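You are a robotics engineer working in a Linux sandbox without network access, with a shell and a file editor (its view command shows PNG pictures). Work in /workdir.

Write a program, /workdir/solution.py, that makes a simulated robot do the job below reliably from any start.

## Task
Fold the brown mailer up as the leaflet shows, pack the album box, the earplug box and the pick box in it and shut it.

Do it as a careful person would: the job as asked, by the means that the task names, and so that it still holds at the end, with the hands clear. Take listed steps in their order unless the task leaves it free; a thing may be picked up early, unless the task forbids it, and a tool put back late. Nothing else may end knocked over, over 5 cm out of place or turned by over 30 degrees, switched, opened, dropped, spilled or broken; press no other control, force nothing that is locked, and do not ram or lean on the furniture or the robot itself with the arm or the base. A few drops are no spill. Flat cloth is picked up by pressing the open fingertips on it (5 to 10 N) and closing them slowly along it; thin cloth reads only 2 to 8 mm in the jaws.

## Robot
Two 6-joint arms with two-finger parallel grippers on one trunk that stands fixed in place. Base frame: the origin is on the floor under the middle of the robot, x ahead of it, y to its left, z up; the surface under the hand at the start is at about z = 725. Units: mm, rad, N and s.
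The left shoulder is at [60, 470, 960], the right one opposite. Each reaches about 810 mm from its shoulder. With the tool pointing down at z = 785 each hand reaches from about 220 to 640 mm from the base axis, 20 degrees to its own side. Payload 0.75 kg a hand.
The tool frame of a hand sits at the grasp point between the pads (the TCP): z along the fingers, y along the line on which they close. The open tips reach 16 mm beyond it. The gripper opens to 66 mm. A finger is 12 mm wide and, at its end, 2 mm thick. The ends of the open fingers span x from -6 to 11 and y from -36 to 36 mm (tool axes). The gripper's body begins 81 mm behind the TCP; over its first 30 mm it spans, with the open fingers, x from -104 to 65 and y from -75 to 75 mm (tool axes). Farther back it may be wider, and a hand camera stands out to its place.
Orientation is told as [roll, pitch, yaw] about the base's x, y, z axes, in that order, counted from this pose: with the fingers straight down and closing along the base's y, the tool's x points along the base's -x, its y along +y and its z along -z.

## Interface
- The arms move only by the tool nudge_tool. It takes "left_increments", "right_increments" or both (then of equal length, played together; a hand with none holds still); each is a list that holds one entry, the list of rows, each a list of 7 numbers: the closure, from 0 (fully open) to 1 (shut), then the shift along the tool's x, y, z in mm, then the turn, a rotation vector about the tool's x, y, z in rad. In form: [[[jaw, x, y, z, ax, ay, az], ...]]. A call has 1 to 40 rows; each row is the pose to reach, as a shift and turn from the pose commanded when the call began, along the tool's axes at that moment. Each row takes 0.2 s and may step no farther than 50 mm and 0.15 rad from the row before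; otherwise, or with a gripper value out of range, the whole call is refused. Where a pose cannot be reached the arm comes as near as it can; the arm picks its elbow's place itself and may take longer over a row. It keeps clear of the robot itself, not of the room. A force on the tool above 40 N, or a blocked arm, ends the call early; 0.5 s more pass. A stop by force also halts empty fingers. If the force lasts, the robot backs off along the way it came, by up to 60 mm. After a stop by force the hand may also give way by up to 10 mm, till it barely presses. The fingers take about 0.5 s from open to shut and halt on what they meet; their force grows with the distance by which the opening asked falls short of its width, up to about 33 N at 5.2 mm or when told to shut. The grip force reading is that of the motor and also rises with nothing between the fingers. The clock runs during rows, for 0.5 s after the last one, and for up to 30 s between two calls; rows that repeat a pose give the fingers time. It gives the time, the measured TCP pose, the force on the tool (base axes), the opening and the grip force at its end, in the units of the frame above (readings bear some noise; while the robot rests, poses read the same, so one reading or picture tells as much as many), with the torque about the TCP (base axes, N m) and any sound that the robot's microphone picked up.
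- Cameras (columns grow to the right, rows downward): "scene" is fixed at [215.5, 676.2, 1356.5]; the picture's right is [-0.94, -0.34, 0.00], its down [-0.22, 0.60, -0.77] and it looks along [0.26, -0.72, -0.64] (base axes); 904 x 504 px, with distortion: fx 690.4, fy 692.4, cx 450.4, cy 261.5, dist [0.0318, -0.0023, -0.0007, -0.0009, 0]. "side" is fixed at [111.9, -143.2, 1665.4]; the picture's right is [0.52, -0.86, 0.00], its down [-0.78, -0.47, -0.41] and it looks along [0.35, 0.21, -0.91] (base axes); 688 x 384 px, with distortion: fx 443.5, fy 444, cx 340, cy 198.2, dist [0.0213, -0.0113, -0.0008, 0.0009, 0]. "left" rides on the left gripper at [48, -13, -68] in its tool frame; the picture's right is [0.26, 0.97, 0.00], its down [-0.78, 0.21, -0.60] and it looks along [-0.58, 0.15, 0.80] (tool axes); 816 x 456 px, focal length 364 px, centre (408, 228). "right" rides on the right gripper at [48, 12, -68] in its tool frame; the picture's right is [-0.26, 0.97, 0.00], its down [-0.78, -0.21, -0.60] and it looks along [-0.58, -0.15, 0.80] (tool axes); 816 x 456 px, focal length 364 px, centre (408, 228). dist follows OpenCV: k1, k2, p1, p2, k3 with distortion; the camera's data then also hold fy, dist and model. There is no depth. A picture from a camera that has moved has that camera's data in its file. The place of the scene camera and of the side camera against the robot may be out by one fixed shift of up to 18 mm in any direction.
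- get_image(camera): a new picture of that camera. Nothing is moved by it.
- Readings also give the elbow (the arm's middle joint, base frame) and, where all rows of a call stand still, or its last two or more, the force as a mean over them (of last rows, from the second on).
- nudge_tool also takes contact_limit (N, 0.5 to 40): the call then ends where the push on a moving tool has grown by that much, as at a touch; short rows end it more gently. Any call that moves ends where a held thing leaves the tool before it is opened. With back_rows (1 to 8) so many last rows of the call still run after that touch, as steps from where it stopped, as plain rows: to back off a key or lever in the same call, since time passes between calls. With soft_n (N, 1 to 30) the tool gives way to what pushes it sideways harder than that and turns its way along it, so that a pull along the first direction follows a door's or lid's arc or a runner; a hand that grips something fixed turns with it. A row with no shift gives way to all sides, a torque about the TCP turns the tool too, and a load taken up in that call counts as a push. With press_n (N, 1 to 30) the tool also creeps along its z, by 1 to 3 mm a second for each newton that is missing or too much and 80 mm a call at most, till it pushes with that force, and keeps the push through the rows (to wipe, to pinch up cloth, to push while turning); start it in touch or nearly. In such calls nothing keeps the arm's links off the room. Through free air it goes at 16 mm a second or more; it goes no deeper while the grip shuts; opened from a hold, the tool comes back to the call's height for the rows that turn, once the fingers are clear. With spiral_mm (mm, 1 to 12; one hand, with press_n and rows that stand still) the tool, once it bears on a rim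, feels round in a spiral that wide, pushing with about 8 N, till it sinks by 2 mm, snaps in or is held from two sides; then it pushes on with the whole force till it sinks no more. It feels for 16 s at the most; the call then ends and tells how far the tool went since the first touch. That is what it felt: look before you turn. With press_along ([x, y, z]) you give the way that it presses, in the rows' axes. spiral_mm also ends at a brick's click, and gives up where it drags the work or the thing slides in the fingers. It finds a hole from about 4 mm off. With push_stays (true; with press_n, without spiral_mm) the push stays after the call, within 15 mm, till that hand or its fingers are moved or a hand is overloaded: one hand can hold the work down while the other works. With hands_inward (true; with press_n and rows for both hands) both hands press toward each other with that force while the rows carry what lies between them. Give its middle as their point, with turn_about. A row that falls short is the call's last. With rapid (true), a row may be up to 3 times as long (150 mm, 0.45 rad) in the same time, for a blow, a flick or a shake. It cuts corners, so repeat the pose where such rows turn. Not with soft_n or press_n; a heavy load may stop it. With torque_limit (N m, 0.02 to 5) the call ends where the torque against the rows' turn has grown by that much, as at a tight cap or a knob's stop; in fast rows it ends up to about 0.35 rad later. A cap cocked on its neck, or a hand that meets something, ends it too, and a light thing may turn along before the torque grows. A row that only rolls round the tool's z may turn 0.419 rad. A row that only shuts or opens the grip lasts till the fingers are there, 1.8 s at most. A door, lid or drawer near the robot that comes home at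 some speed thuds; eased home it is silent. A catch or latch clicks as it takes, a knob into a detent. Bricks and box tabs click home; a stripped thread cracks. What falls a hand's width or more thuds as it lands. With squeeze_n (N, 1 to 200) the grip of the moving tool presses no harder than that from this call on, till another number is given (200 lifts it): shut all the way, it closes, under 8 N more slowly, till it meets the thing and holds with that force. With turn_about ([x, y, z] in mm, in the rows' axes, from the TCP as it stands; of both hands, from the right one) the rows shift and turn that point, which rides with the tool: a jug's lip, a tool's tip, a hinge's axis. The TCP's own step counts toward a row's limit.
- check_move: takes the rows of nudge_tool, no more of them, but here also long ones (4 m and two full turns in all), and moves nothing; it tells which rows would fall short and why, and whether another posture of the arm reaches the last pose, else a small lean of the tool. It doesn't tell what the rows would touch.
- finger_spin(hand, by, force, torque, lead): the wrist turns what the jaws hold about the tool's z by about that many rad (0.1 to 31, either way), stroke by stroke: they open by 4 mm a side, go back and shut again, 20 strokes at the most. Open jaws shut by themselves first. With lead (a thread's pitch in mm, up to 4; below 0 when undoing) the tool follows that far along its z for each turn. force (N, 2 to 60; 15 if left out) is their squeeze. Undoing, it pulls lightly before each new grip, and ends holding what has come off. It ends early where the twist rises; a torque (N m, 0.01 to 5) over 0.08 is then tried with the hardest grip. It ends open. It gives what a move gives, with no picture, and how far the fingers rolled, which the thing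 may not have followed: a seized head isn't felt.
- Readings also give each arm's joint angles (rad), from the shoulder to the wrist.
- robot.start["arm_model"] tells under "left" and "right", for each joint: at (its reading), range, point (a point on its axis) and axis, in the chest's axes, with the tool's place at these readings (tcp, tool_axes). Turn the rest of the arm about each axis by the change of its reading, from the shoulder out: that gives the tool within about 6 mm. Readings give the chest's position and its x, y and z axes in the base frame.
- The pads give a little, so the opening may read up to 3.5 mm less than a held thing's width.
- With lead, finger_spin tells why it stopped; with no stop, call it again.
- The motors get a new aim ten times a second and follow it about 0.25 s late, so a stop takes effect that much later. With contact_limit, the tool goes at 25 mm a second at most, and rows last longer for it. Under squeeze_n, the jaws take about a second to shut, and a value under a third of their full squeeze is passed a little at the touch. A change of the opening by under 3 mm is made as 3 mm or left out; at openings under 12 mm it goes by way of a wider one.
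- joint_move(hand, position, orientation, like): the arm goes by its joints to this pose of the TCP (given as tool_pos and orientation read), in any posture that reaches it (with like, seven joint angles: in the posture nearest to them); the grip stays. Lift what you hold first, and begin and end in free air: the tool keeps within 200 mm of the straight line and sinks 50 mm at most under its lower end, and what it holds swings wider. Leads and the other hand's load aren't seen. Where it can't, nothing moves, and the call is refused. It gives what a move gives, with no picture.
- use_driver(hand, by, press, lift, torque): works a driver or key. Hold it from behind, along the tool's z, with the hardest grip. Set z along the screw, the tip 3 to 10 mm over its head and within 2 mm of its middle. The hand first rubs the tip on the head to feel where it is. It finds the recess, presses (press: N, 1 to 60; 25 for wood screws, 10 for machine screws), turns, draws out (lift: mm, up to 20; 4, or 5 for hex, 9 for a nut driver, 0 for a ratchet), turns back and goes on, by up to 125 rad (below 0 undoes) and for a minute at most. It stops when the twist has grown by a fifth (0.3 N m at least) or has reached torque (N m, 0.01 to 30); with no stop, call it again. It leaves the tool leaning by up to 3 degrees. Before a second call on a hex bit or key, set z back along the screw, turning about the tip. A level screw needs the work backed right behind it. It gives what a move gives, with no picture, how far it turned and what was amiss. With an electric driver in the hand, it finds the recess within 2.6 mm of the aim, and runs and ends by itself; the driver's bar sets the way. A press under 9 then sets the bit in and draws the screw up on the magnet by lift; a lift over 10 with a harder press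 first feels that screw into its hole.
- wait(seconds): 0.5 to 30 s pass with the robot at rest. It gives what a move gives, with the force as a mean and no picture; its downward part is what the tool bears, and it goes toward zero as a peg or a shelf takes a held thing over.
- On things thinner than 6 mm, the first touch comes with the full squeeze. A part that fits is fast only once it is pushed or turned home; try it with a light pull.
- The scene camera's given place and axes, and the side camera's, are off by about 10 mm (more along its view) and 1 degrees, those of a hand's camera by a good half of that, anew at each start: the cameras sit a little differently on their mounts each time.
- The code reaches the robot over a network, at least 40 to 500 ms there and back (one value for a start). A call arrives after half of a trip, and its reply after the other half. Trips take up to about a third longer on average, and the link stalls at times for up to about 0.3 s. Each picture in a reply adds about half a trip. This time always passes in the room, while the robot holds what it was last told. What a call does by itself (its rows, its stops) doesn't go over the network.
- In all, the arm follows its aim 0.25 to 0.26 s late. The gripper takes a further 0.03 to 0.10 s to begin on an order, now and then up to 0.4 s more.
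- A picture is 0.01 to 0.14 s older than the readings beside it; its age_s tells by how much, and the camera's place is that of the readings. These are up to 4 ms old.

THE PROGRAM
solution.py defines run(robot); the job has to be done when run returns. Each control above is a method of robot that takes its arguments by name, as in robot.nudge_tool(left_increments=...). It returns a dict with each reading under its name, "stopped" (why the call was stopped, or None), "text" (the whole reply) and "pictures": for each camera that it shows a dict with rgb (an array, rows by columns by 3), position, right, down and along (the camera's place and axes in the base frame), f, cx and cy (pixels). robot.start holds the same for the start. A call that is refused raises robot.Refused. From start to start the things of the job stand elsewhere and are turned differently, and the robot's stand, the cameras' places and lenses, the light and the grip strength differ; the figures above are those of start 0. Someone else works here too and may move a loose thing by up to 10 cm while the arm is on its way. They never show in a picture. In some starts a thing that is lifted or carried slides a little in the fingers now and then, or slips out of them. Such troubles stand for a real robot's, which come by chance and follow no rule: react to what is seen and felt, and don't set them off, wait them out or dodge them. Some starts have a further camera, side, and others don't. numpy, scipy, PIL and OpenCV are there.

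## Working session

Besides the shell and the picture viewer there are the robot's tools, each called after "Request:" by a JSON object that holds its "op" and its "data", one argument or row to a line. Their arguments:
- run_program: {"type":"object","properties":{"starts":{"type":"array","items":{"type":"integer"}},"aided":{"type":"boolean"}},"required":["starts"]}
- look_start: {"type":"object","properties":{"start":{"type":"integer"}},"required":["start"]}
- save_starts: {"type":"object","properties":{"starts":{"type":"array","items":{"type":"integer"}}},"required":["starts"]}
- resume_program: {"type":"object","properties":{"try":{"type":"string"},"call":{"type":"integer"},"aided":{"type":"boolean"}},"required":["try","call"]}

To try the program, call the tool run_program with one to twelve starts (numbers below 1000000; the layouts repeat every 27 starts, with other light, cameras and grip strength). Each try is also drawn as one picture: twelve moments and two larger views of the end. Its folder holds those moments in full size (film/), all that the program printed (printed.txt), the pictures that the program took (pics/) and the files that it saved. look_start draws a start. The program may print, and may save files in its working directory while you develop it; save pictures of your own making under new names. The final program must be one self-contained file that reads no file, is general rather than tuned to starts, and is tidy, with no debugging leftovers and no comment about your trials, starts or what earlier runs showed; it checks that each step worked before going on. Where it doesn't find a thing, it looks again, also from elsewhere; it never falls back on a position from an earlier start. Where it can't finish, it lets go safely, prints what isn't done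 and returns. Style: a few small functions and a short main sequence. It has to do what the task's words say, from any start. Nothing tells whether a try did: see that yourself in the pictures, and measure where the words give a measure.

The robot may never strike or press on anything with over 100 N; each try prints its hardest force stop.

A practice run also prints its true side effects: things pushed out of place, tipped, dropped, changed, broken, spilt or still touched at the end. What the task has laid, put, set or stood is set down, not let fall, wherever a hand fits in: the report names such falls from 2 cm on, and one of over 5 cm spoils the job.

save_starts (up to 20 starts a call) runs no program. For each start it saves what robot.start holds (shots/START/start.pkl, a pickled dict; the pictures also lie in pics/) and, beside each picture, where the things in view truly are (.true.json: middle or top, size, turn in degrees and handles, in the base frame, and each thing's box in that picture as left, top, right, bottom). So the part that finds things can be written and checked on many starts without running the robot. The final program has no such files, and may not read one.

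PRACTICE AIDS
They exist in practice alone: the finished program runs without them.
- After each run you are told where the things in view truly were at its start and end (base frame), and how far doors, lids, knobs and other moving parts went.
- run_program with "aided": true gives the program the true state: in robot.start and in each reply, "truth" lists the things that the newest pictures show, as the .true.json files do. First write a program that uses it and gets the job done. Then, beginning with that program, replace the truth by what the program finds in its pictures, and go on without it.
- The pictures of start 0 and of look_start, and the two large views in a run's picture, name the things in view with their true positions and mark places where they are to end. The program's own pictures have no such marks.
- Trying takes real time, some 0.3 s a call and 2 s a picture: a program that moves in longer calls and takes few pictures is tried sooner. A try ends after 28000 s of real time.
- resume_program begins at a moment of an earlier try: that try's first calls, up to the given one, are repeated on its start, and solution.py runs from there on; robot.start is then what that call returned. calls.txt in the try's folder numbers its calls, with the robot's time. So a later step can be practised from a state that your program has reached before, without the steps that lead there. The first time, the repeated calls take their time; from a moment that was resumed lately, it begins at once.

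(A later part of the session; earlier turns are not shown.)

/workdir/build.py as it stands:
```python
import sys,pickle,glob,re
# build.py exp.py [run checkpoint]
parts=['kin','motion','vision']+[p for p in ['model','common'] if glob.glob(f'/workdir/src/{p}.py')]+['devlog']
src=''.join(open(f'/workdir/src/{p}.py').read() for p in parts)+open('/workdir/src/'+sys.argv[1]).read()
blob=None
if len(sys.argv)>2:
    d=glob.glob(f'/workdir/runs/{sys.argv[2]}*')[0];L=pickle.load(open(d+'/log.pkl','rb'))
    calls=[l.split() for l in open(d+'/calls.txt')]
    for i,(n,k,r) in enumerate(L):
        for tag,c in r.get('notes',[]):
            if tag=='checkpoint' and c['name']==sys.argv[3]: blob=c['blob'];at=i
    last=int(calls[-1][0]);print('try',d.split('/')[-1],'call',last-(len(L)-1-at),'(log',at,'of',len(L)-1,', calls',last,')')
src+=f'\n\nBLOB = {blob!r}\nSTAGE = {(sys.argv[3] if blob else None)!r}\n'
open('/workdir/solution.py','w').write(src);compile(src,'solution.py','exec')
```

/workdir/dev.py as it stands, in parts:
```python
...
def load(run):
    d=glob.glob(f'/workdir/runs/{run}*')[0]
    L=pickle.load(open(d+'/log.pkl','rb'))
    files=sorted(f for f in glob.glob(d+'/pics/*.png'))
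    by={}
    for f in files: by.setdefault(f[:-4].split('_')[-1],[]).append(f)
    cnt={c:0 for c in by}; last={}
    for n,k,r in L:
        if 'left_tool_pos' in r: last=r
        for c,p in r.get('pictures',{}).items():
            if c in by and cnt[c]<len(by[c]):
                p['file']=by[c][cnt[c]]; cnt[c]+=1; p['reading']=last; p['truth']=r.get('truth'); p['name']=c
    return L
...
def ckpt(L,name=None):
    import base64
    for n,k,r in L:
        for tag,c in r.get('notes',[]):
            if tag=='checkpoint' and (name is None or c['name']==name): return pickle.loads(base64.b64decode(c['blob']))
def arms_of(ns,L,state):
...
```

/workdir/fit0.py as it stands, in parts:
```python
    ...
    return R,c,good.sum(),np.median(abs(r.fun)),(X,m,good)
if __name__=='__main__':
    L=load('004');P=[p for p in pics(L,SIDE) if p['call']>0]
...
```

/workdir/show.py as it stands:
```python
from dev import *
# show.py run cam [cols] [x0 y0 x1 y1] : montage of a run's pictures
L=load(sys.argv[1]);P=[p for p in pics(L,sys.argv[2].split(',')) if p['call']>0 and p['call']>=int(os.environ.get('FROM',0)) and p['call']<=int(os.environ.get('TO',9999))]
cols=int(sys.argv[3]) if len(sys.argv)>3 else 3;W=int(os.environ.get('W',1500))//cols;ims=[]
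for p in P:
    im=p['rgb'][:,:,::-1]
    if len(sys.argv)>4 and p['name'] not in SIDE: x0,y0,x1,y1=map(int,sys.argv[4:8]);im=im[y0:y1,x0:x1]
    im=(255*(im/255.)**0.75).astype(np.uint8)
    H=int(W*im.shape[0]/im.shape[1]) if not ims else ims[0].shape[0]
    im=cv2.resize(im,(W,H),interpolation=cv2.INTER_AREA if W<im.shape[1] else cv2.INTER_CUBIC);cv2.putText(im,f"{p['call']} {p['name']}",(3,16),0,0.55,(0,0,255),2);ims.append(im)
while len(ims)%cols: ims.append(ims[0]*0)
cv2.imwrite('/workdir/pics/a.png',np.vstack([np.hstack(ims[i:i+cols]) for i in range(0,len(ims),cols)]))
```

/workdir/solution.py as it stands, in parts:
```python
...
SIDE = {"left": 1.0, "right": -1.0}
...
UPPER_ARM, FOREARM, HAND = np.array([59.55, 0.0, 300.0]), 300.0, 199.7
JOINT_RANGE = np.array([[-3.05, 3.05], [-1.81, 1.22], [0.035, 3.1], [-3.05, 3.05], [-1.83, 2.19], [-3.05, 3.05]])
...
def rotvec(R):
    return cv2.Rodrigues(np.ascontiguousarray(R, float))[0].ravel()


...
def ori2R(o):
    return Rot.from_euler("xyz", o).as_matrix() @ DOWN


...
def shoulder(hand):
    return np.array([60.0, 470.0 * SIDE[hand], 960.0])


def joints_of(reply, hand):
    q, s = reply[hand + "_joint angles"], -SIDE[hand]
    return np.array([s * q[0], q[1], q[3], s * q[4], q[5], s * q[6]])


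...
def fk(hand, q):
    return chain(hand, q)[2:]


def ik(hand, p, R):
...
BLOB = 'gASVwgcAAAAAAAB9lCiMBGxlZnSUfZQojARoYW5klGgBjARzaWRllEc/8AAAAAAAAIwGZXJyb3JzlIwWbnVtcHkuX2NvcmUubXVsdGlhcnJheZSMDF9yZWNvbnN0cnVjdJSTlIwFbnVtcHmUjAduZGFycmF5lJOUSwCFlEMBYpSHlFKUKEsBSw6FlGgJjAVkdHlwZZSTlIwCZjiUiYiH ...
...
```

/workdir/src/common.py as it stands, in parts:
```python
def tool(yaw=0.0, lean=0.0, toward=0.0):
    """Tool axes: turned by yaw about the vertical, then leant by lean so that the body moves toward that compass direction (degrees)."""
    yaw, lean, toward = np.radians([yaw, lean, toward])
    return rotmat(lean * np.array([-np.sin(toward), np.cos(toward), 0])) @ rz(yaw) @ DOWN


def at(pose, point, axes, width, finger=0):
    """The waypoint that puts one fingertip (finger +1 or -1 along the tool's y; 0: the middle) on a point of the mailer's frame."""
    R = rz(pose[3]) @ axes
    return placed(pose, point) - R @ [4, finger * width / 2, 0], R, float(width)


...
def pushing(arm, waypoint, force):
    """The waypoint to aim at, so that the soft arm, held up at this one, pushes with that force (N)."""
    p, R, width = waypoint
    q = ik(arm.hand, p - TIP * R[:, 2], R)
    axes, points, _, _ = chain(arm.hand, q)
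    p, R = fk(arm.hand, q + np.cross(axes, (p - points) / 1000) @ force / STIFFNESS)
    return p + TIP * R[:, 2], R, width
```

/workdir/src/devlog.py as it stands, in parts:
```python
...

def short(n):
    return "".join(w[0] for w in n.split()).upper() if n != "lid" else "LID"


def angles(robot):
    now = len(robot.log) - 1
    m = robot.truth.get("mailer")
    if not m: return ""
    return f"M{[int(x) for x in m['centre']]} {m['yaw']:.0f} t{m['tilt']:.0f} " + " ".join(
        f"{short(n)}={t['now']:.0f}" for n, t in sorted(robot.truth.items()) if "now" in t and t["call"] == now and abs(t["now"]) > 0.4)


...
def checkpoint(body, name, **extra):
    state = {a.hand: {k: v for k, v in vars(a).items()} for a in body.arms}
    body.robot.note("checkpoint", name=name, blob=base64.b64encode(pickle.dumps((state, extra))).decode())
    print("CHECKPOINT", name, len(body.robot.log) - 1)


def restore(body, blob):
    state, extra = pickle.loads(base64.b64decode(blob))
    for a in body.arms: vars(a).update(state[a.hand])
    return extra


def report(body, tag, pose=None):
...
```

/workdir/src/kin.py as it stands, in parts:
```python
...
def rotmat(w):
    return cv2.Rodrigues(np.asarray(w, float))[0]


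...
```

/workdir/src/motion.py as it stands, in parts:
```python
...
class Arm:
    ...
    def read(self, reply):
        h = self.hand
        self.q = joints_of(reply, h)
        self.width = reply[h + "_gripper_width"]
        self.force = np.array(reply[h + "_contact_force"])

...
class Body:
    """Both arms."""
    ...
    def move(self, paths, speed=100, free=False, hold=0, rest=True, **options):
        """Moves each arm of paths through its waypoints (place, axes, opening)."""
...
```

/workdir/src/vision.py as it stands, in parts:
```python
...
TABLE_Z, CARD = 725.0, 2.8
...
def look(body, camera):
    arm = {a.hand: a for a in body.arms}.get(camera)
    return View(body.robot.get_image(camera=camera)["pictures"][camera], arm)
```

View /workdir/start0/pics/000_scene.png

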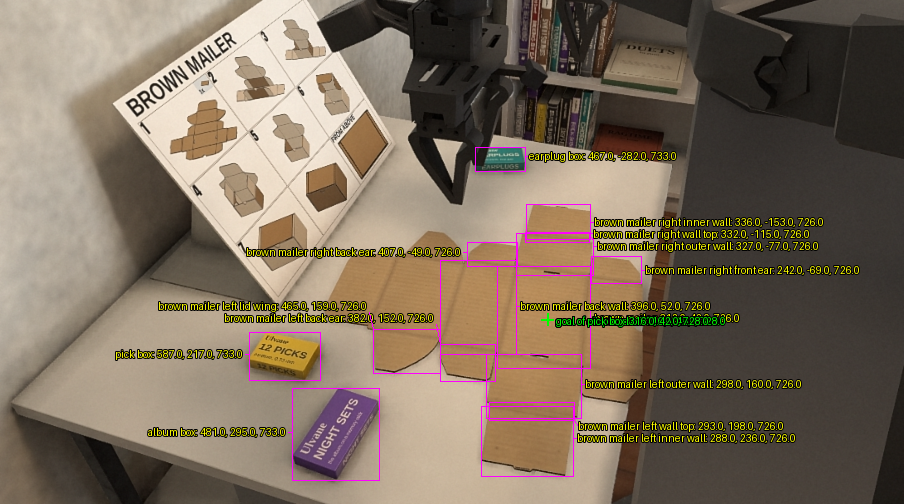

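View /workdir/pics/a.png

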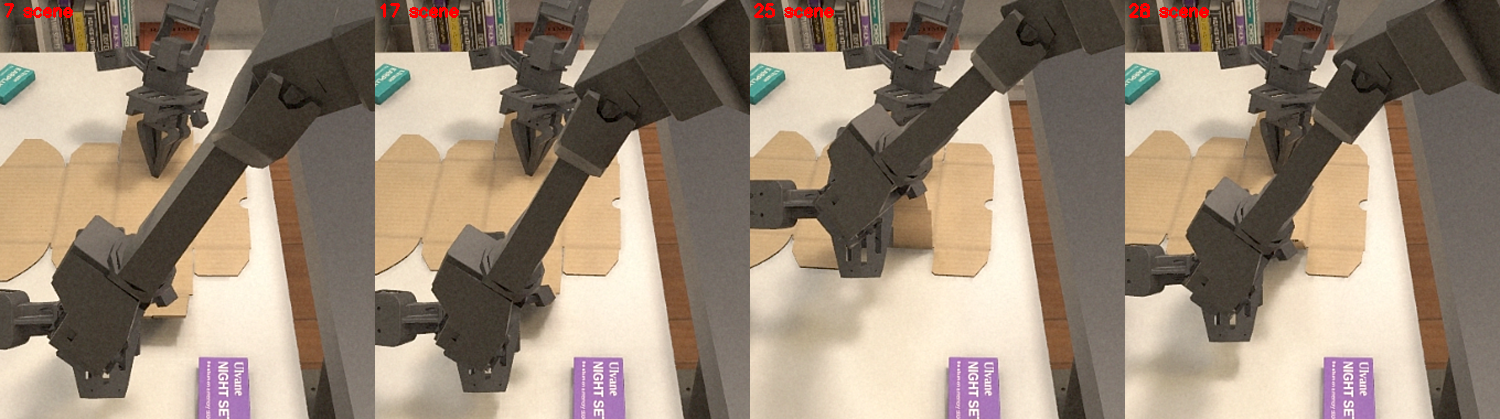

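```bash
cd /workdir && python3 - <<'E'
import cv2,numpy as np
im=cv2.imread('shots/0/pics/000_scene.png')
src=np.float32([[113,103],[273,-10],[396,147],[262,298]])
M=cv2.getPerspectiveTransform(src,np.float32([[0,0],[800,0],[800,800],[0,800]]))
cv2.imwrite('pics/a.png',cv2.warpPerspective(im,M,(800,800),flags=cv2.INTER_CUBIC))
E
cat runs/008*/printed.txt | cut -c1-200; ls runs/008*; python3 -c "
import pickle
L=pickle.load(open('runs/008_start21/log.pkl','rb'))
print(L[3][2]['text'][:1500])
print([t['name'] for t in L[3][2]['truth']])
"
```

```text
  1 above: l(24,234,6.7) e(-0.8,-1.6,0.8) w40 r(-1,-49,7.8) e(-1.3,1.2,-0.2) w0 | M[347, 9, 726] -91 t0 
  2 down: l(25,235,0.9) e(1.3,-0.9,3.6) w39 r(-0,-50,2.7) e(9.2,15.3,20.3) w0 | M[348, 9, 726] -91 t0 
[ 1.2  1.8 12.9]
  3 in: l(25,230,0.8) e(9.2,13.2,1.5) w40 r(0,-51,3.2) e(9.6,13.8,20.8) w0 | M[348, 7, 726] -92 t0 
  4 lift 8: l(25,230,12.2) e(5.5,9.8,-0.2) w41 r(0,-51,3.2) e(9.6,13.8,20.8) w0 | M[348, 7, 726] -92 t0 LIW=4 LWT=4
  5 lift 20: l(26,226,26.6) e(6.0,8.5,0.3) w40 r(0,-51,3.2) e(9.6,13.8,20.8) w0 | M[348, 7, 726] -92 t0 LIW=10 LWT=10
  6 lift 35: l(26,218,42.5) e(6.2,8.6,0.4) w40 r(-0,-52,2.7) e(9.1,13.1,20.2) w0 | M[347, 7, 726] -92 t0 LIW=15 LOW=1 LWT=16
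  8 off: l(25,240,2.6) e(0.4,0.0,0.6) w40 r(-0,-52,3.7) e(9.4,13.5,21.3) w0 | M[347, 7, 726] -92 t0 LWT=1
  9 under: l(32,228,1.1) e(7.4,15.1,-0.2) w41 r(0,-53,3.3) e(9.8,12.2,20.9) w0 | M[349, 6, 726] -93 t0 LWT=1
 10 go 205 25: l(34,224,24.2) e(9.9,18.4,-0.7) w41 r(1,-54,3.1) e(10.5,11.1,20.6) w0 | M[350, 5, 726] -93 t0 LIW=10 LWT=10
 11 go 180 55: l(38,187,64.6) e(12.9,7.0,9.7) w40 r(1,-54,3.4) e(10.8,10.7,21.0) w0 | M[351, 4, 726] -94 t0 LIW=56 LWT=9
 12 go 213 3: l(24,213,4.0) e(-0.5,-0.1,1.0) w40 r(1,-55,2.7) e(10.2,9.6,20.2) w0 | M[350, 3, 726] -94 t0 LIW=21 LWT=1
 13 go 180 55: l(26,181,54.9) e(0.8,0.9,-0.1) w40 r(1,-55,2.8) e(10.4,10.0,20.4) w0 | M[350, 3, 726] -94 t0 LIW=41 LOW=10 LWT=8
 14 go 140 70: l(26,142,70.3) e(1.0,2.5,0.3) w40 r(1,-55,2.8) e(10.4,10.0,20.4) w0 | M[350, 3, 726] -94 t0 LIW=77 LOW=12 LWT=15
 15 go 190 10: l(23,190,9.8) e(-2.0,-0.2,-0.2) w40 r(1,-55,2.8) e(10.4,10.0,20.4) w0 | M[351, 3, 726] -94 t0 LIW=38 LOW=1 LWT=4
 16 wait: l(23,190,9.8) e(-2.0,-0.2,-0.2) w40 r(1,-55,2.8) e(10.4,10.0,20.4) w0 | M[351, 3, 726] -94 t0 LIW=38 LOW=1 LWT=4
 18 go 150 3: l(26,154,2.3) e(0.8,3.5,-0.7) w40 r(1,-55,3.0) e(10.6,10.3,20.6) w0 | M[351, 3, 726] -94 t0 LIW=38 LOW=4 LWT=4
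 19 go 130 3: l(27,141,0.6) e(2.4,11.2,-2.4) w40 r(2,-55,3.0) e(11.4,9.8,20.6) w0 | M[351, 3, 726] -94 t0 LIW=38 LOW=8 LWT=4
 20 go 120 25: l(31,135,20.7) e(6.4,15.0,-4.1) w41 r(2,-55,3.0) e(11.4,9.8,20.6) w0 | M[352, 3, 726] -95 t0 LIW=25 LOW=24 LWT=3
 21 go 100 45: l(35,108,50.9) e(10.7,8.0,6.0) w40 r(3,-56,2.8) e(12.1,8.9,20.4) w0 | M[353, 2, 726] -96 t0 LIW=-8 LOW=60 LWT=-7
 22 go 130 3: l(32,139,10.1) e(6.6,8.8,8.1) w42 r(3,-56,2.8) e(12.1,8.9,20.4) w0 | M[354, 1, 726] -96 t0 LIW=-32 LOW=47
 23 go 100 45: l(29,103,47.5) e(3.9,3.0,2.5) w40 r(3,-56,2.8) e(12.1,8.9,20.4) w0 | M[354, 1, 726] -96 t0 LIW=-31 LOW=71 LWT=-7
 24 go 84 55: l(27,86,56.1) e(2.5,1.9,1.2) w40 r(3,-56,2.8) e(12.1,8.9,20.4) w0 | M[354, 2, 726] -96 t0 LIW=-13 LOW=82 LWT=-3
 26 go 130 10: l(33,135,20.8) e(7.7,5.3,11.5) w41 r(4,-56,3.0) e(13.1,8.6,20.6) w0 | M[354, 1, 726] -96 t0 LIW=-7 LOW=53 LWT=-3
 27 wait: l(33,135,20.8) e(7.7,5.3,11.5) w41 r(4,-56,3.0) e(13.1,8.6,20.6) w0 | M[354, 1, 726] -96 t0 LIW=-6 LOW=52 LWT=-2
calls.txt
film
film.png
log.pkl
pics
printed.txt
solution.py
time: 73.3
left_tool_pos: [393.6, 240.1, 756.7]
left_orientation: [-0.904, -0.018, 0.026]
left_contact_force: [-1.3, 9.3, 5.7]
left_ft_torque: [0.27, -0.01, 0.02]
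left_gripper_width: 40.4
left_finger_force: 0.7
left_joint angles: [0.22, 0.656, 0.0, 2.128, 1.534, 0.864, -1.133]
left_elbow: [284.9, 419.8, 1161.0]
right_tool_pos: [346.4, -50.2, 745.0]
right_orientation: [0.449, -0.012, -0.585]
right_contact_force: [-0.2, 0.3, 16.1]
right_ft_torque: [0.18, 0.02, 0.01]
right_gripper_width: 0.0
right_finger_force: 23.3
right_joint angles: [0.974, 0.67, 0.0, 1.792, -0.021, 0.23, 1.576]
right_elbow: [191.1, -277.0, 1157.9]
left joints allow a turn about the tool's z of: [1.92, -4.189]
chest position: [-0.3, -0.1, 960.0]
chest axes: [[1.0, 0.0, 0.0003], [0.0, 1.0, -0.0001], [-0.0003, 0.0001, 1.0]]
['brown mailer', 'album box', 'brown mailer inside', 'earplug box', 'pick box', 'brown mailer left inner wall', 'brown mailer right outer wall', 'brown mailer left wall top', 'brown mailer right front ear', 'brown mailer right back ear', 'brown mailer right wall top', 'brown mailer front wall', 'brown mailer back wall', 'brown mailer left outer wall', 'brown mailer right inner wall', 'brown mailer left back ear']
```

View /workdir/pics/a.png

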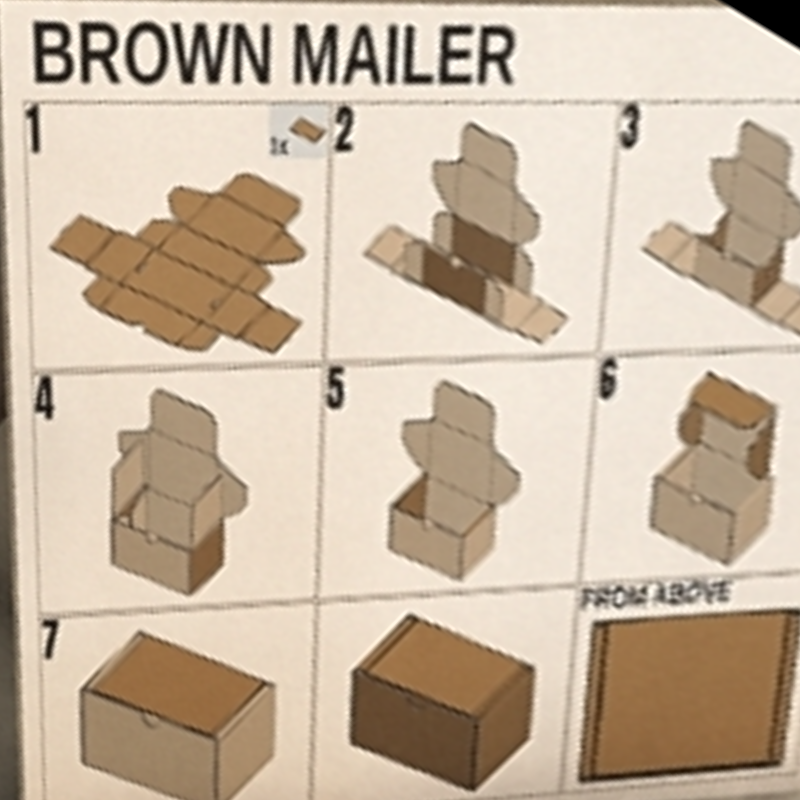

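```bash
cd /workdir && cat > src/model.py <<'E'


def mirrored(half):
    return np.vstack([half, np.array(half)[::-1] * [1, -1]])


# panel: parent, a point of the crease, the way that the panel lies from it, outline (u, v on the flat blank)
PANELS = {
    "base": (None, (0, 0), (1, 0), mirrored([(-49, 83), (49, 83)])),
    "front": ("base", (-49, 0), (-1, 0), mirrored([(-119.5, 10), (-119.5, 80), (-49, 80)])),
    "back": ("base", (49, 0), (1, 0), mirrored([(49, 80), (120, 80)])),
    "lid": ("back", (120, 0), (1, 0), mirrored([(120, 72), (214.4, 72)])),
    "tuck": ("lid", (214.4, 0), (1, 0), mirrored([(214.4, 67.4), (257, 67.4), (265.3, 65.8), (272.6, 61.1), (277.5, 53.9), (279.2, 45.3)]))}
for _s in (1, -1):
    for _name, _parent, _v, _outline in [
            ("front ear", "front", 80, [(-117.5, 80), (-116.4, 99.5), (-102, 124.7), (-56, 124.7), (-52, 120.7), (-52, 80)]),
            ("back ear", "back", 80, [(52, 80), (52, 120.7), (56, 124.7), (102, 124.7), (116.4, 99.5), (117.5, 80)]),
            ("wing", "lid", 72, [(122, 72), (124.3, 82.8), (127.5, 92.9), (133, 103), (140.9, 113.6), (150.6, 123.8), (162.7, 133.8), (186, 133.8), (207.4, 72)]),
            ("outer", "base", 83, [(-50.5, 83), (-50.5, 154.4), (50.5, 154.4), (50.5, 83)]),
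            ("top", ("outer", _s), 154.4, [(-46.5, 154.4), (-46.5, 161), (46.5, 161), (46.5, 154.4)]),
            ("inner", ("top", _s), 161, [(-46.5, 161), (-43.4, 229.9), (43.4, 229.9), (46.5, 161)])]:
        PANELS[_name, _s] = (_parent, (0, _v * _s), (0, _s), (np.array(_outline) * [1, _s])[::_s])


def folded(angles, panel, points):
    """Where points of the flat blank's panel (u, v, height over the table) get to when the creases have these angles (degrees)."""
    points = np.asarray(points, float)
    while panel != "base":
        parent, crease, way, _ = PANELS[panel]
        pivot = np.array([*crease, CARD / 2])
        points = (points - pivot) @ rotmat(np.radians(angles.get(panel, 0)) * np.array([way[1], -way[0], 0])).T + pivot
        panel = parent
    return points
E
python3 - <<'E'
import re
s=open('/workdir/src/devlog.py').read()
s=s.replace('''def short(n):
    return "".join(w[0] for w in n.split()).upper() if n != "lid" else "LID"''','''def short(n):
    n = n.replace("left ", "L").replace("right ", "R").replace("front ear", "fe").replace("back ear", "be").replace("lid wing", "wing").replace("wall top", "top")
    return n.replace(" wall", "").replace(" flap", "").replace("outer", "out").replace("inner", "in").replace(" ", "")''')
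open('/workdir/src/devlog.py','w').write(s)
E
cat > src/exp4.py <<'E'


def main(robot):
    body = Body(robot); L, R = body.arms
    pose = restore(body, BLOB)["pose"]
    hold = tool(-30, 35, -124); T = tool(0, 15, 90); W = 40
    hp = (150, -30)
    body.move({R: [at(pose, (*hp, 60), hold, 0), at(pose, (*hp, 8), hold, 0)], L: [at(pose, (174, 140, 80), T, W, 1), at(pose, (174, 140, 6), T, W, 1)]}, 180, free=True); report(body, "above", pose)
    h = at(pose, (*hp, 3), hold, 0)
    body.move({R: [h, pushing(R, h, [0, 0, -18])], L: [at(pose, (174, 139, 0), T, W, 1), pushing(L, at(pose, (174, 139, 0), T, W, 1), [0, 0, -2])]}, 30); report(body, f"down", pose)
    body.move({L: [pushing(L, at(pose, (174, 133.8, 0), T, W, 1), [0, -3, -2])]}, 20); report(body, f"in", pose)
    wing = ("wing", 1)
    def edge(a, f):
        d = np.radians(a)
        return pushing(L, at(pose, folded({wing: a}, wing, (174, 133.8, 0)), T, W, 1), [0, -f * np.cos(d), -f * np.sin(d)])
    def face(a, v=118):
        return at(pose, folded({wing: a}, wing, (174, v, 0)), T, W, 1)
    for a, f in ((10, 3), (25, 2), (40, 1)):
        body.move({L: [edge(a, f)]}, 40); report(body, f"lift {a}", pose)
    for a in (60, 90):
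        body.move({L: [face(a)]}, 60); report(body, f"face {a}", pose)
    look(body, "left")
    for a in (40, 110, 50, 130, 60):
        T = tool(0, 15, 90); W = 66 if a > 100 else W
        body.move({L: [face(a)]}, 80); report(body, f"face {a}", pose)
    look(body, "left")
    for a in (100, 150, 100, 70):
        body.move({L: [face(a)]}, 80); report(body, f"face {a}", pose)
    for a in (110, 140, 170, 130, 80):
        body.move({L: [face(a)]}, 80); report(body, f"face {a}", pose)
    look(body, "left"); look(body, "scene")
E
python3 build.py exp4.py 005 cal
```

```text
try 005_start21 call 28 (log 28 of 43 , calls 43 )
```

Request:
{"op": "resume_program", "data": {
  "try": "005_start21",
  "call": 28,
  "aided": true
}}

```text
start 21: the program ran to its end; ended at 94 s after 13 calls; force stops 0; side effects: mailer lid is still touched; picture: runs/009_start21/film.png
truly, at the start (base frame, mm): brown mailer middle [347.0, 9.0, 726.0], turned -91.0 degrees; album box middle [275.0, 307.0, 733.0], turned 87.0 degrees; brown mailer inside top [351.0, 9.0, 728.0], turned -91.0 degrees; earplug box middle [574.0, -264.0, 733.0], turned 62.0 degrees; pick box middle [545.0, 206.0, 733.0], turned 86.0 degrees; brown mailer right outer wall middle [345.0, -110.0, 726.0], turned to -0.0 degrees (shut 90.0, open 0.0); brown mailer right wall top middle [344.0, -149.0, 726.0], turned to -0.0 degrees (shut 90.0, open 0.0); brown mailer right front ear middle [262.0, -90.0, 726.0], turned to -0.0 degrees (shut 90.0, open 0.0); brown mailer right back ear middle [428.0, -94.0, 726.0], turned to 0.0 degrees (shut 90.0, open 0.0); brown mailer right inner wall middle [343.0, -187.0, 726.0], turned to -0.0 degrees (shut 90.0, open 0.0); brown mailer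 front wall middle [263.0, 11.0, 726.0], turned to 0.0 degrees (shut 90.0, open 0.0); brown mailer back wall middle [432.0, 7.0, 726.0], turned to -0.0 degrees (shut 90.0, open 0.0); brown mailer right lid wing middle [511.0, -93.0, 726.0], turned to 0.0 degrees (shut 90.0, open 0.0); brown mailer left inner wall middle [352.0, 205.0, 726.0], turned to -0.0 degrees (shut 90.0, open 0.0); brown mailer lid middle [515.0, 5.0, 726.0], turned to -0.0 degrees (shut 90.0, open 0.0); brown mailer left wall top middle [351.0, 167.0, 726.0], turned to -0.0 degrees (shut 90.0, open 0.0)
truly, at the end (base frame, mm): brown mailer middle [347.0, 9.0, 727.0], turned -91.0 degrees; album box middle [275.0, 307.0, 733.0], turned 87.0 degrees; brown mailer inside top [351.0, 9.0, 728.0], turned -91.0 degrees; earplug box middle [574.0, -264.0, 733.0], turned 62.0 degrees; pick box middle [545.0, 206.0, 733.0], turned 86.0 degrees; brown mailer lid middle [515.0, 5.0, 726.0], turned to 0.1 degrees (shut 90.0, open 0.0); brown mailer right lid wing middle [511.0, -93.0, 727.0], turned to 0.2 degrees (shut 90.0, open 0.0); brown mailer back wall middle [432.0, 7.0, 726.0], turned to -0.0 degrees (shut 90.0, open 0.0); brown mailer left lid wing middle [516.0, 103.0, 727.0], turned to 0.1 degrees (shut 90.0, open 0.0); brown mailer right back ear middle [428.0, -95.0, 727.0], turned to 0.2 degrees (shut 90.0, open 0.0); brown mailer tuck flap middle [594.0, 3.0, 726.0], turned to 0.0 degrees (shut 90.0, open 0.0); brown mailer left back ear middle [433.0, 108.0, 727.0], turned to 0.1 degrees (shut 90.0, open 0.0); brown mailer right outer wall middle [345.0, -110.0, 726.0], turned to 0.0 degrees (shut 90.0, open 0.0); brown mailer right wall top middle [344.0, -149.0, 726.0], turned to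 -0.0 degrees (shut 90.0, open 0.0); brown mailer left outer wall middle [350.0, 128.0, 727.0], turned to -0.0 degrees (shut 90.0, open 0.0); brown mailer right inner wall middle [343.0, -187.0, 726.0], turned to -0.0 degrees (shut 90.0, open 0.0)
truly, parts that move: brown mailer right outer wall turns from 90 (shut) to 0 (open) degrees: -0 at the start, -0 to -0 on the way, 0 at the end; brown mailer right wall top turns from 90 (shut) to 0 (open) degrees: -0 at the start, -0 to -0 on the way, -0 at the end; brown mailer right front ear turns from 90 (shut) to 0 (open) degrees: -0 at the start, -0 to -0 on the way, -0 at the end; brown mailer right back ear turns from 90 (shut) to 0 (open) degrees: 0 at the start, 0 to 0.2 on the way, 0.2 at the end; brown mailer right inner wall turns from 90 (shut) to 0 (open) degrees: -0 at the start, -0 to -0 on the way, -0 at the end; brown mailer front wall turns from 90 (shut) to 0 (open) degrees: 0 at the start, 0 to 0 on the way, 0 at the end; brown mailer back wall turns from 90 (shut) to 0 (open) degrees: -0 at the start, -0 to -0 on the way, -0 at the end; brown mailer right lid wing turns from 90 (shut) to 0 (open) degrees: 0 at the start, 0 to 0.2 on the way, 0.2 at the end
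  1 above: l(175,139,5.9) e(0.5,-1.2,0.1) w41 r(150,-29,8.6) e(0.2,1.1,0.6) w0 | M[347, 9, 726] -91 t0 
  2 down: l(175,139,1.6) e(2.6,-2.0,5.3) w41 r(151,-30,3.2) e(20.7,17.1,39.3) w0 | M[347, 9, 727] -91 t0 
  3 in: l(174,134,1.1) e(9.4,12.3,3.0) w42 r(151,-30,3.2) e(20.8,16.9,39.2) w0 | M[347, 9, 727] -91 t0 
  4 lift 10: l(174,134,7.8) e(7.9,13.3,-3.8) w42 r(151,-30,3.2) e(20.8,16.9,39.2) w0 | M[347, 9, 727] -91 t0 Lwing=6
  5 lift 25: l(169,122,26.4) e(0.1,1.0,0.7) w41 r(151,-30,3.2) e(20.8,16.9,39.2) w0 | M[347, 9, 727] -91 t0 
  6 lift 40: l(174,118,39.0) e(2.1,0.1,-0.1) w41 r(151,-30,3.2) e(20.8,16.9,39.2) w0 | M[347, 9, 727] -91 t0 
  7 face 60: l(175,97,40.8) e(0.9,0.8,0.5) w41 r(151,-30,3.2) e(20.8,16.9,39.2) w0 | M[347, 9, 727] -91 t0 
  8 face 90: l(176,74,50.7) e(1.8,0.1,3.6) w41 r(151,-30,3.2) e(20.8,16.9,39.2) w0 | M[347, 9, 727] -91 t0 
 10 face 40: l(174,108,28.4) e(-0.3,-0.9,-1.3) w41 r(151,-30,3.2) e(20.8,16.9,39.2) w0 | M[347, 9, 727] -91 t0 
 11 face 110: l(172,58,46.5) e(-2.1,1.8,1.3) w64 r(151,-30,3.2) e(20.8,16.9,39.2) w0 | M[347, 9, 727] -91 t0 
 12 face 50: l(174,102,33.5) e(0.1,0.0,-2.5) w64 r(151,-30,3.2) e(20.8,16.9,39.2) w0 | M[347, 9, 727] -91 t0 
FAILED a move ended early: ['left hand out of reach, approached as far as the arm can: row 6 (row 6: joint 2 at its end (1 is at the shoulder); short by 3.0 mm and 0.0 rad)']
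```

```bash
cd /workdir && cat > shape.py <<'E'
import numpy as np
def boxpts(lo,hi,step=8):
    ax=[np.linspace(a,b,max(2,int((b-a)/step)+1)) for a,b in zip(lo,hi)]
    G=np.stack(np.meshgrid(*ax,indexing='ij'),-1).reshape(-1,3)
    return G[np.any((G==np.array(lo))|(G==np.array(hi)),axis=1)]
D=[0,20,40,60,92]
def finger(w,f):
    P=[]
    for d in np.r_[0:20:2,20:93:4]:
        o=np.interp(d,D,[1.5,12.5,22.5,26.5,26.5]);i=np.interp(d,D,[0,0,2,4.5,4.5]);a=np.interp(d,D,[-1,-12,-23,-31,-31]);b=np.interp(d,D,[9,12,17,25,25])
        for x in np.linspace(a,b,5):
            for y in (i,o): P.append((x,f*(w/2+y),-d))
    return np.array(P)
BODY={s:np.vstack([boxpts((-30,-76,-125),(20,76,-92)),boxpts((-104,-22,-140),(-60,22,-97)),boxpts((-60,-20,-150),(-30,20,-120)),boxpts((40,-13*s-18,-105),(65,-13*s+18,-84)),boxpts((-30,-30,-240),(30,30,-125),12)]) for s in (1,-1)}
def hand(p,R,w,s,part=None):
    P={'fingers':np.vstack([finger(w,1),finger(w,-1)]),'body':BODY[int(s)]}
    return (np.vstack(list(P.values())) if part is None else P[part])@R.T+p
E
cat > dry.py <<'E'
# dry run of solution.py on a kinematic stand-in: reach and clearance warnings
from dev import *
import shape, io, contextlib
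from scipy.spatial import cKDTree
class Fake:
    class Refused(Exception): pass
    def __init__(s,start,sent=None):
        s.start={k:v for k,v in start.items()}; s.last=dict(start); s.n=0; s.t=0
        s.sent=sent or {h:fk(h,joints_of(start,h)) for h in SIDE}; s.w={h:start[h+'_gripper_width'] for h in SIDE}
    def reply(s):
        r=dict(s.last); r['stopped']=None; r['text']=''; r['time']=s.t; r.pop('truth',None); r['pictures']={}
        for h in SIDE:
            q=ik(h,*s.sent[h]); k=-SIDE[h]; r[h+'_joint angles']=[k*q[0],q[1],0,q[2],k*q[3],q[4],k*q[5]]; r[h+'_gripper_width']=s.w[h]
        s.n+=1; return r
    def check(s,warn):
        P={}
        for h in SIDE:
            p,R=s.sent[h]; q=ik(h,p,R); w=np.linalg.norm(p-HAND*R[:,2]-shoulder(h))
            if w>592: warn[h+' reach']=min(warn.get(h+' reach',1e9),605-w)
            m=np.minimum(q-JOINT_RANGE[:,0],JOINT_RANGE[:,1]-q)
            for j in np.flatnonzero(m<0.1): warn[f'{h} j{j}']=min(warn.get(f'{h} j{j}',9),np.degrees(m[j]))
            if q[4]<0.12: warn[h+' wrist straight']=min(warn.get(h+' wrist straight',99),np.degrees(q[4]))
            P[h]=X=shape.hand(p+16*R[:,2],R,s.w[h],SIDE[h])
            d=np.linalg.norm(np.c_[np.maximum(X[:,0]-180,0),np.maximum(X[:,2]-833,0)],axis=1).min()
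            if d<20: warn[h+' platform']=min(warn.get(h+' platform',99),d)
            z=shape.hand(p+16*R[:,2],R,s.w[h],SIDE[h],'body')[:,2].min()-725
            if z<25: warn[h+' body-table']=min(warn.get(h+' body-table',99),z)
        d=cKDTree(P['left']).query(P['right'],distance_upper_bound=30)[0].min()
        if d<30: warn['hands']=min(warn.get('hands',99),d)
    def nudge_tool(s,left_increments=None,right_increments=None,**k):
        rows={h:r[0] for h,r in (('left',left_increments),('right',right_increments)) if r}; s0=dict(s.sent); warn={}
        for i in range(len(next(iter(rows.values())))):
            for h in rows:
                r=rows[h][i]; p,R=s0[h]; new=(p+R@r[1:4],R@rotmat(r[4:7]))
                if np.linalg.norm(new[0]-s.sent[h][0])>50 or np.linalg.norm(rotvec(s.sent[h][1].T@new[1]))>0.15: warn[h+' STEP']=i
                s.sent[h]=new; s.w[h]=66*(1-r[0])
            s.check(warn); s.t+=0.2
        s.t+=0.8
        if warn: print(f'   !! call {s.n+1}:',{k:round(float(v)) for k,v in warn.items()})
        return s.reply()
    def joint_move(s,hand,position,orientation,**k):
        s.sent[hand]=(np.array(position),ori2R(orientation)); s.t+=3; return s.reply()
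    def wait(s,seconds): s.t+=seconds; return s.reply()
if __name__=='__main__':
    ns={}; exec(compile(open('solution.py').read(),'solution.py','exec'),ns)
    start=pickle.load(open(f'shots/{sys.argv[1] if len(sys.argv)>1 else 21}/start.pkl','rb')); sent=None
    if ns.get('BLOB'):
        import base64; st=pickle.loads(base64.b64decode(ns['BLOB']))[0]; sent={h:st[h]['sent'] for h in SIDE}
    f=Fake(start,sent); ns['look']=lambda *a,**k:None; ns['DRY']=True
    ns['report']=lambda body,tag,pose=None: print(f.n,tag,end='; ')
    ns['checkpoint']=lambda *a,**k:None
    ns['Logged'].save=lambda s:None
    ns['run'](f); print('\ntime',round(f.t))
E
python3 dry.py
```

```text
1 above;    !! call 2: {'right body-table': 10}
2 down;    !! call 3: {'right body-table': 14}
3 in;    !! call 4: {'right body-table': 14}
4 lift 10;    !! call 5: {'right body-table': 14}
5 lift 25;    !! call 6: {'right body-table': 14}
6 lift 40;    !! call 7: {'right body-table': 14}
7 face 60;    !! call 8: {'right body-table': 14}
8 face 90;    !! call 9: {'right body-table': 14}
9 face 40;    !! call 10: {'right body-table': 14, 'left reach': -1, 'left j1': -5, 'hands': 28}
10 face 110;    !! call 11: {'left reach': 2, 'left j1': 1, 'right body-table': 14}
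11 face 50;    !! call 12: {'right body-table': 14, 'left reach': -1, 'left j1': -6, 'hands': 16}
12 face 130;    !! call 13: {'left reach': -1, 'left j1': -6, 'right body-table': 14, 'hands': 25}
13 face 60;    !! call 14: {'right body-table': 14, 'left reach': 1, 'left j1': -1}
14 face 100;    !! call 15: {'left reach': -1, 'left j1': -7, 'right body-table': 14, 'hands': 5}
15 face 150;    !! call 16: {'left reach': -1, 'left j1': -7, 'right body-table': 14, 'hands': 14}
16 face 100;    !! call 17: {'left reach': 7, 'left j1': 5, 'right body-table': 14}
17 face 70;    !! call 18: {'left reach': -1, 'left j1': -5, 'right body-table': 14, 'hands': 28}
18 face 110;    !! call 19: {'left reach': -1, 'left j1': -7, 'right body-table': 14, 'hands': 10}
19 face 140;    !! call 20: {'left reach': -1, 'left j1': -9, 'right body-table': 14, 'hands': 1}
20 face 170;    !! call 21: {'left reach': -1, 'left j1': -8, 'right body-table': 14, 'hands': 6}
21 face 130;    !! call 22: {'left reach': -1, 'left j1': -6, 'right body-table': 14, 'hands': 25}
22 face 80; 
time 55
```

```bash
cd /workdir && cat > src/exp4.py <<'E'


def main(robot):
    body = Body(robot); L, R = body.arms
    pose = restore(body, BLOB)["pose"]
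    hold = tool(-30, 25, -124); T = tool(0, 25, 90); W = 40
    hp = (-25, -55)
    ear = ("back ear", 1); U = 85
    body.move({R: [at(pose, (*hp, 60), hold, 0), at(pose, (*hp, 8), hold, 0)], L: [at(pose, (U, 131, 80), T, W, 1), at(pose, (U, 131, 6), T, W, 1)]}, 180, free=True); report(body, "above", pose)
    h = at(pose, (*hp, 3), hold, 0)
    body.move({R: [h, pushing(R, h, [0, 2, -22])], L: [at(pose, (U, 130, 0), T, W, 1), pushing(L, at(pose, (U, 130, 0), T, W, 1), [0, 0, -2])]}, 30); report(body, f"down", pose)
    def edge(a, f, down=0):
        d = np.radians(a)
        return pushing(L, at(pose, folded({ear: a}, ear, (U, 124.7, 0.7)), T, W, 1), [0, -f * np.cos(d), -f * np.sin(d) - down])
    body.move({L: [edge(0, 6, 2)]}, 25); report(body, f"in", pose)
    body.move({L: [edge(0, 6), edge(10, 6), edge(20, 6), edge(30, 5), edge(40, 4), edge(50, 3)]}, 30); report(body, f"lift", pose)
    look(body, "left")
    T2 = tool(0, 58, 90)
    body.move({L: [at(pose, (U, 125, 48), T, W, 1), at(pose, (U, 140, 30), tool(0, 40, 90), W, 1), at(pose, (100, 135, 3), T2, W, 1)]}, 80); report(body, f"off", pose)
    look(body, "left")
    body.move({L: [at(pose, (100, 110, 1), T2, W, 1), at(pose, (100, 90, 1), T2, W, 1)]}, 40); report(body, f"under", pose)
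    body.move({L: [at(pose, (100, 70, 1.5), T2, W, 1)]}, 30); report(body, f"wedge", pose)
    look(body, "left")
    def wall(a):
        return at(pose, folded({"back": a}, "back", (100, 70, -1)), tool(-min(a, 90), 58, 90), W, 1)
    now = 0
    for a in (30, 10, 60, 20, 90, 45, 110, 70, 125, 85):
        body.move({L: [wall(x) for x in np.linspace(now, a, 6)[1:]]}, 70); report(body, f"wall {a}", pose); now = a
        if a in (90, 85): look(body, "scene")
    checkpoint(body, "up", pose=pose)
E
python3 build.py exp4.py 005 cal; python3 dry.py
```

```text
try 005_start21 call 28 (log 28 of 43 , calls 43 )
1 above; 2 down; 3 in; 4 lift;    !! call 5: {'left body-table': 13}
5 off;    !! call 6: {'left body-table': 10}
6 under;    !! call 7: {'left body-table': 8}
7 wedge;    !! call 8: {'left body-table': 9}
8 wall 30;    !! call 9: {'left body-table': 17}
9 wall 10;    !! call 10: {'left body-table': 14}
10 wall 60; 11 wall 20;    !! call 12: {'left body-table': 23}
12 wall 90; 13 wall 45; 14 wall 110; 15 wall 70; 16 wall 125; 17 wall 85; 
time 66
```

Request:
{"op": "resume_program", "data": {
  "try": "005_start21",
  "call": 28,
  "aided": true
}}

```text
start 21: the program ran to its end; ended at 130 s after 22 calls; force stops 0; side effects: mailer is still touched; picture: runs/010_start21/film.png
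truly, at the start (base frame, mm): brown mailer middle [347.0, 9.0, 726.0], turned -91.0 degrees; album box middle [275.0, 307.0, 733.0], turned 87.0 degrees; brown mailer inside top [351.0, 9.0, 728.0], turned -91.0 degrees; earplug box middle [574.0, -264.0, 733.0], turned 62.0 degrees; pick box middle [545.0, 206.0, 733.0], turned 86.0 degrees; brown mailer right outer wall middle [345.0, -110.0, 726.0], turned to -0.0 degrees (shut 90.0, open 0.0); brown mailer right wall top middle [344.0, -149.0, 726.0], turned to -0.0 degrees (shut 90.0, open 0.0); brown mailer right front ear middle [262.0, -90.0, 726.0], turned to -0.0 degrees (shut 90.0, open 0.0); brown mailer right back ear middle [428.0, -94.0, 726.0], turned to 0.0 degrees (shut 90.0, open 0.0); brown mailer right inner wall middle [343.0, -187.0, 726.0], turned to -0.0 degrees (shut 90.0, open 0.0); brown mailer front wall middle [263.0, 11.0, 726.0], turned to 0.0 degrees (shut 90.0, open 0.0); brown mailer back wall middle [432.0, 7.0, 726.0], turned to -0.0 degrees (shut 90.0, open 0.0); brown mailer right lid wing middle [511.0, -93.0, 726.0], turned to 0.0 degrees (shut 90.0, open 0.0); brown mailer left inner wall middle [352.0, 205.0, 726.0], turned to -0.0 degrees (shut 90.0, open 0.0); brown mailer lid middle [515.0, 5.0, 726.0], turned to -0.0 degrees (shut 90.0, open 0.0); brown mailer left wall top middle [351.0, 167.0, 726.0], turned to -0.0 degrees (shut 90.0, open 0.0)
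truly, at the end (base frame, mm): brown mailer middle [362.0, -5.0, 726.0], turned -106.0 degrees; album box middle [275.0, 307.0, 733.0], turned 87.0 degrees; brown mailer inside top [366.0, -6.0, 728.0], turned -106.0 degrees; earplug box middle [574.0, -264.0, 733.0], turned 62.0 degrees; pick box middle [545.0, 206.0, 733.0], turned 86.0 degrees; brown mailer right outer wall middle [329.0, -119.0, 727.0], turned to 0.1 degrees (shut 90.0, open 0.0); brown mailer left outer wall middle [396.0, 110.0, 727.0], turned to 0.4 degrees (shut 90.0, open 0.0); brown mailer right front ear middle [254.0, -79.0, 727.0], turned to 0.1 degrees (shut 90.0, open 0.0); brown mailer front wall middle [281.0, 19.0, 727.0], turned to 0.1 degrees (shut 90.0, open 0.0); brown mailer left wall top middle [407.0, 147.0, 727.0], turned to -0.3 degrees (shut 90.0, open 0.0); brown mailer right wall top middle [318.0, -156.0, 727.0], turned to -0.0 degrees (shut 90.0, open 0.0); brown mailer left front ear middle [311.0, 116.0, 727.0], turned to 0.0 degrees (shut 90.0, open 0.0); brown mailer left back ear middle [470.0, 70.0, 727.0], turned to -0.0 degrees (shut 90.0, open 0.0); brown mailer right back ear middle [413.0, -125.0, 727.0], turned to 0.0 degrees (shut 90.0, open 0.0); brown mailer left inner wall middle [417.0, 183.0, 727.0], turned to -0.2 degrees (shut 90.0, open 0.0); brown mailer back wall middle [443.0, -28.0, 727.0], turned to -0.0 degrees (shut 90.0, open 0.0)
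truly, parts that move: brown mailer right outer wall turns from 90 (shut) to 0 (open) degrees: -0 at the start, -0 to 0.1 on the way, 0.1 at the end; brown mailer right wall top turns from 90 (shut) to 0 (open) degrees: -0 at the start, -0 to -0 on the way, -0 at the end; brown mailer right front ear turns from 90 (shut) to 0 (open) degrees: -0 at the start, -0 to 0.1 on the way, 0.1 at the end; brown mailer right back ear turns from 90 (shut) to 0 (open) degrees: 0 at the start, 0 to 0 on the way, 0 at the end; brown mailer right inner wall turns from 90 (shut) to 0 (open) degrees: -0 at the start, -0 to -0 on the way, -0 at the end; brown mailer front wall turns from 90 (shut) to 0 (open) degrees: 0 at the start, 0 to 0.1 on the way, 0.1 at the end; brown mailer back wall turns from 90 (shut) to 0 (open) degrees: -0 at the start, -0 to -0 on the way, -0 at the end; brown mailer right lid wing turns from 90 (shut) to 0 (open) degrees: 0 at the start, 0 to 0 on the way, 0 at the end
  1 above: l(86,131,6.7) e(1.1,-0.1,0.7) w40 r(-25,-53,8.5) e(-0.1,1.8,0.5) w0 | M[347, 9, 726] -91 t0 
  2 down: l(86,130,0.2) e(2.9,-0.8,2.9) w39 r(-25,-55,2.6) e(16.1,19.5,27.4) w0 | M[347, 9, 726] -91 t0 
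  3 in: l(85,125,0.8) e(13.7,17.2,-0.8) w41 r(-25,-55,3.1) e(15.7,19.3,28.0) w0 | M[347, 8, 726] -92 t0 
  4 lift: l(80,105,32.6) e(0.6,0.3,-0.3) w40 r(-25,-55,3.2) e(16.1,19.1,28.0) w0 | M[348, 8, 726] -92 t0 
  6 off: l(99,133,4.5) e(-1.0,-1.7,1.5) w40 r(-25,-55,3.2) e(16.1,19.1,28.0) w0 | M[348, 8, 726] -92 t0 
  8 under: l(114,106,1.6) e(14.2,15.8,0.7) w40 r(-23,-58,2.6) e(17.9,16.9,27.5) w0 | M[356, 1, 726] -100 t0 Lout=1
  9 wedge: l(120,92,2.2) e(21.0,22.2,0.7) w40 r(-21,-59,2.9) e(19.3,15.1,27.8) w0 | M[362, -4, 726] -106 t0 Lout=1
 11 wall 30: l(94,69,26.5) e(-0.1,-0.7,1.8) w40 r(-21,-59,3.1) e(19.4,15.5,27.9) w0 | M[362, -5, 726] -106 t0 
 12 wall 10: l(98,69,7.8) e(-1.9,-1.2,-0.1) w40 r(-21,-59,3.1) e(19.4,15.5,27.9) w0 | M[362, -5, 726] -106 t0 
 13 wall 60: l(76,70,46.1) e(-0.1,-0.1,1.7) w40 r(-21,-59,3.3) e(19.6,15.8,28.1) w0 | M[362, -5, 726] -106 t0 
 14 wall 20: l(96,70,16.1) e(-1.2,-0.2,-0.4) w40 r(-22,-59,2.7) e(18.3,15.6,27.6) w0 | M[362, -5, 726] -106 t0 
 15 wall 90: l(32,67,57.8) e(0.2,-0.9,2.0) w40 r(-22,-59,2.7) e(18.3,15.6,27.6) w0 | M[362, -5, 726] -106 t0 
 17 wall 45: l(85,69,35.6) e(-2.0,-0.5,-0.1) w40 r(-22,-59,2.7) e(18.3,15.6,27.6) w0 | M[362, -5, 726] -106 t0 
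 18 wall 110: l(15,68,55.3) e(0.9,-0.2,1.7) w40 r(-22,-59,2.7) e(18.3,15.6,27.6) w0 | M[362, -5, 726] -106 t0 
 19 wall 70: l(67,69,48.9) e(-1.2,-1.2,0.6) w40 r(-22,-59,2.7) e(18.3,15.6,27.6) w0 | M[362, -5, 726] -106 t0 
 20 wall 125: l(0,69,47.2) e(-1.3,0.7,-0.7) w40 r(-22,-59,2.7) e(18.3,15.6,27.6) w0 | M[362, -5, 726] -106 t0 
 21 wall 85: l(54,70,52.0) e(-1.4,-0.3,0.1) w40 r(-22,-59,2.8) e(18.4,15.8,27.7) w0 | M[362, -5, 726] -106 t0 
CHECKPOINT up 22
```

```bash
cd /workdir && W=1600 python3 show.py 010 left 2 && python3 - <<'E'
from dev import *
L=load('010')
for i in (2,3,4):
    n,k,r=L[i]; print(i,r['time'],r['left_contact_force'],len(k['left_increments'][0]))
print(np.array(L[4][1]['left_increments'][0]))
E
```

```text
2 71.1 [0.8, -0.3, 4.9] 12
3 73.9 [-2.3, 9.4, 1.9] 10
4 76.8 [-0.4, -0.3, -2.8] 10
[[  0.39  -5.38 -11.51 -10.5    0.02  -0.02   0.02]
 [  0.39  -4.59 -12.58 -14.39   0.02  -0.02   0.01]
 [  0.39  -3.92 -15.46 -19.64   0.01  -0.02   0.01]
 [  0.39  -7.75 -14.78 -26.42   0.01  -0.02  -0.  ]
 [  0.39  -9.84 -17.08 -31.51   0.01  -0.02  -0.01]
 [  0.39 -11.7  -20.05 -35.13   0.01  -0.02  -0.02]
 [  0.39 -12.45 -21.43 -36.43   0.01  -0.02  -0.02]
 [  0.39 -12.96 -22.35 -37.3    0.01  -0.02  -0.02]
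 [  0.39 -12.96 -22.35 -37.3    0.01  -0.02  -0.02]
 [  0.39 -10.29 -19.81 -33.29   0.    -0.01  -0.02]]
```

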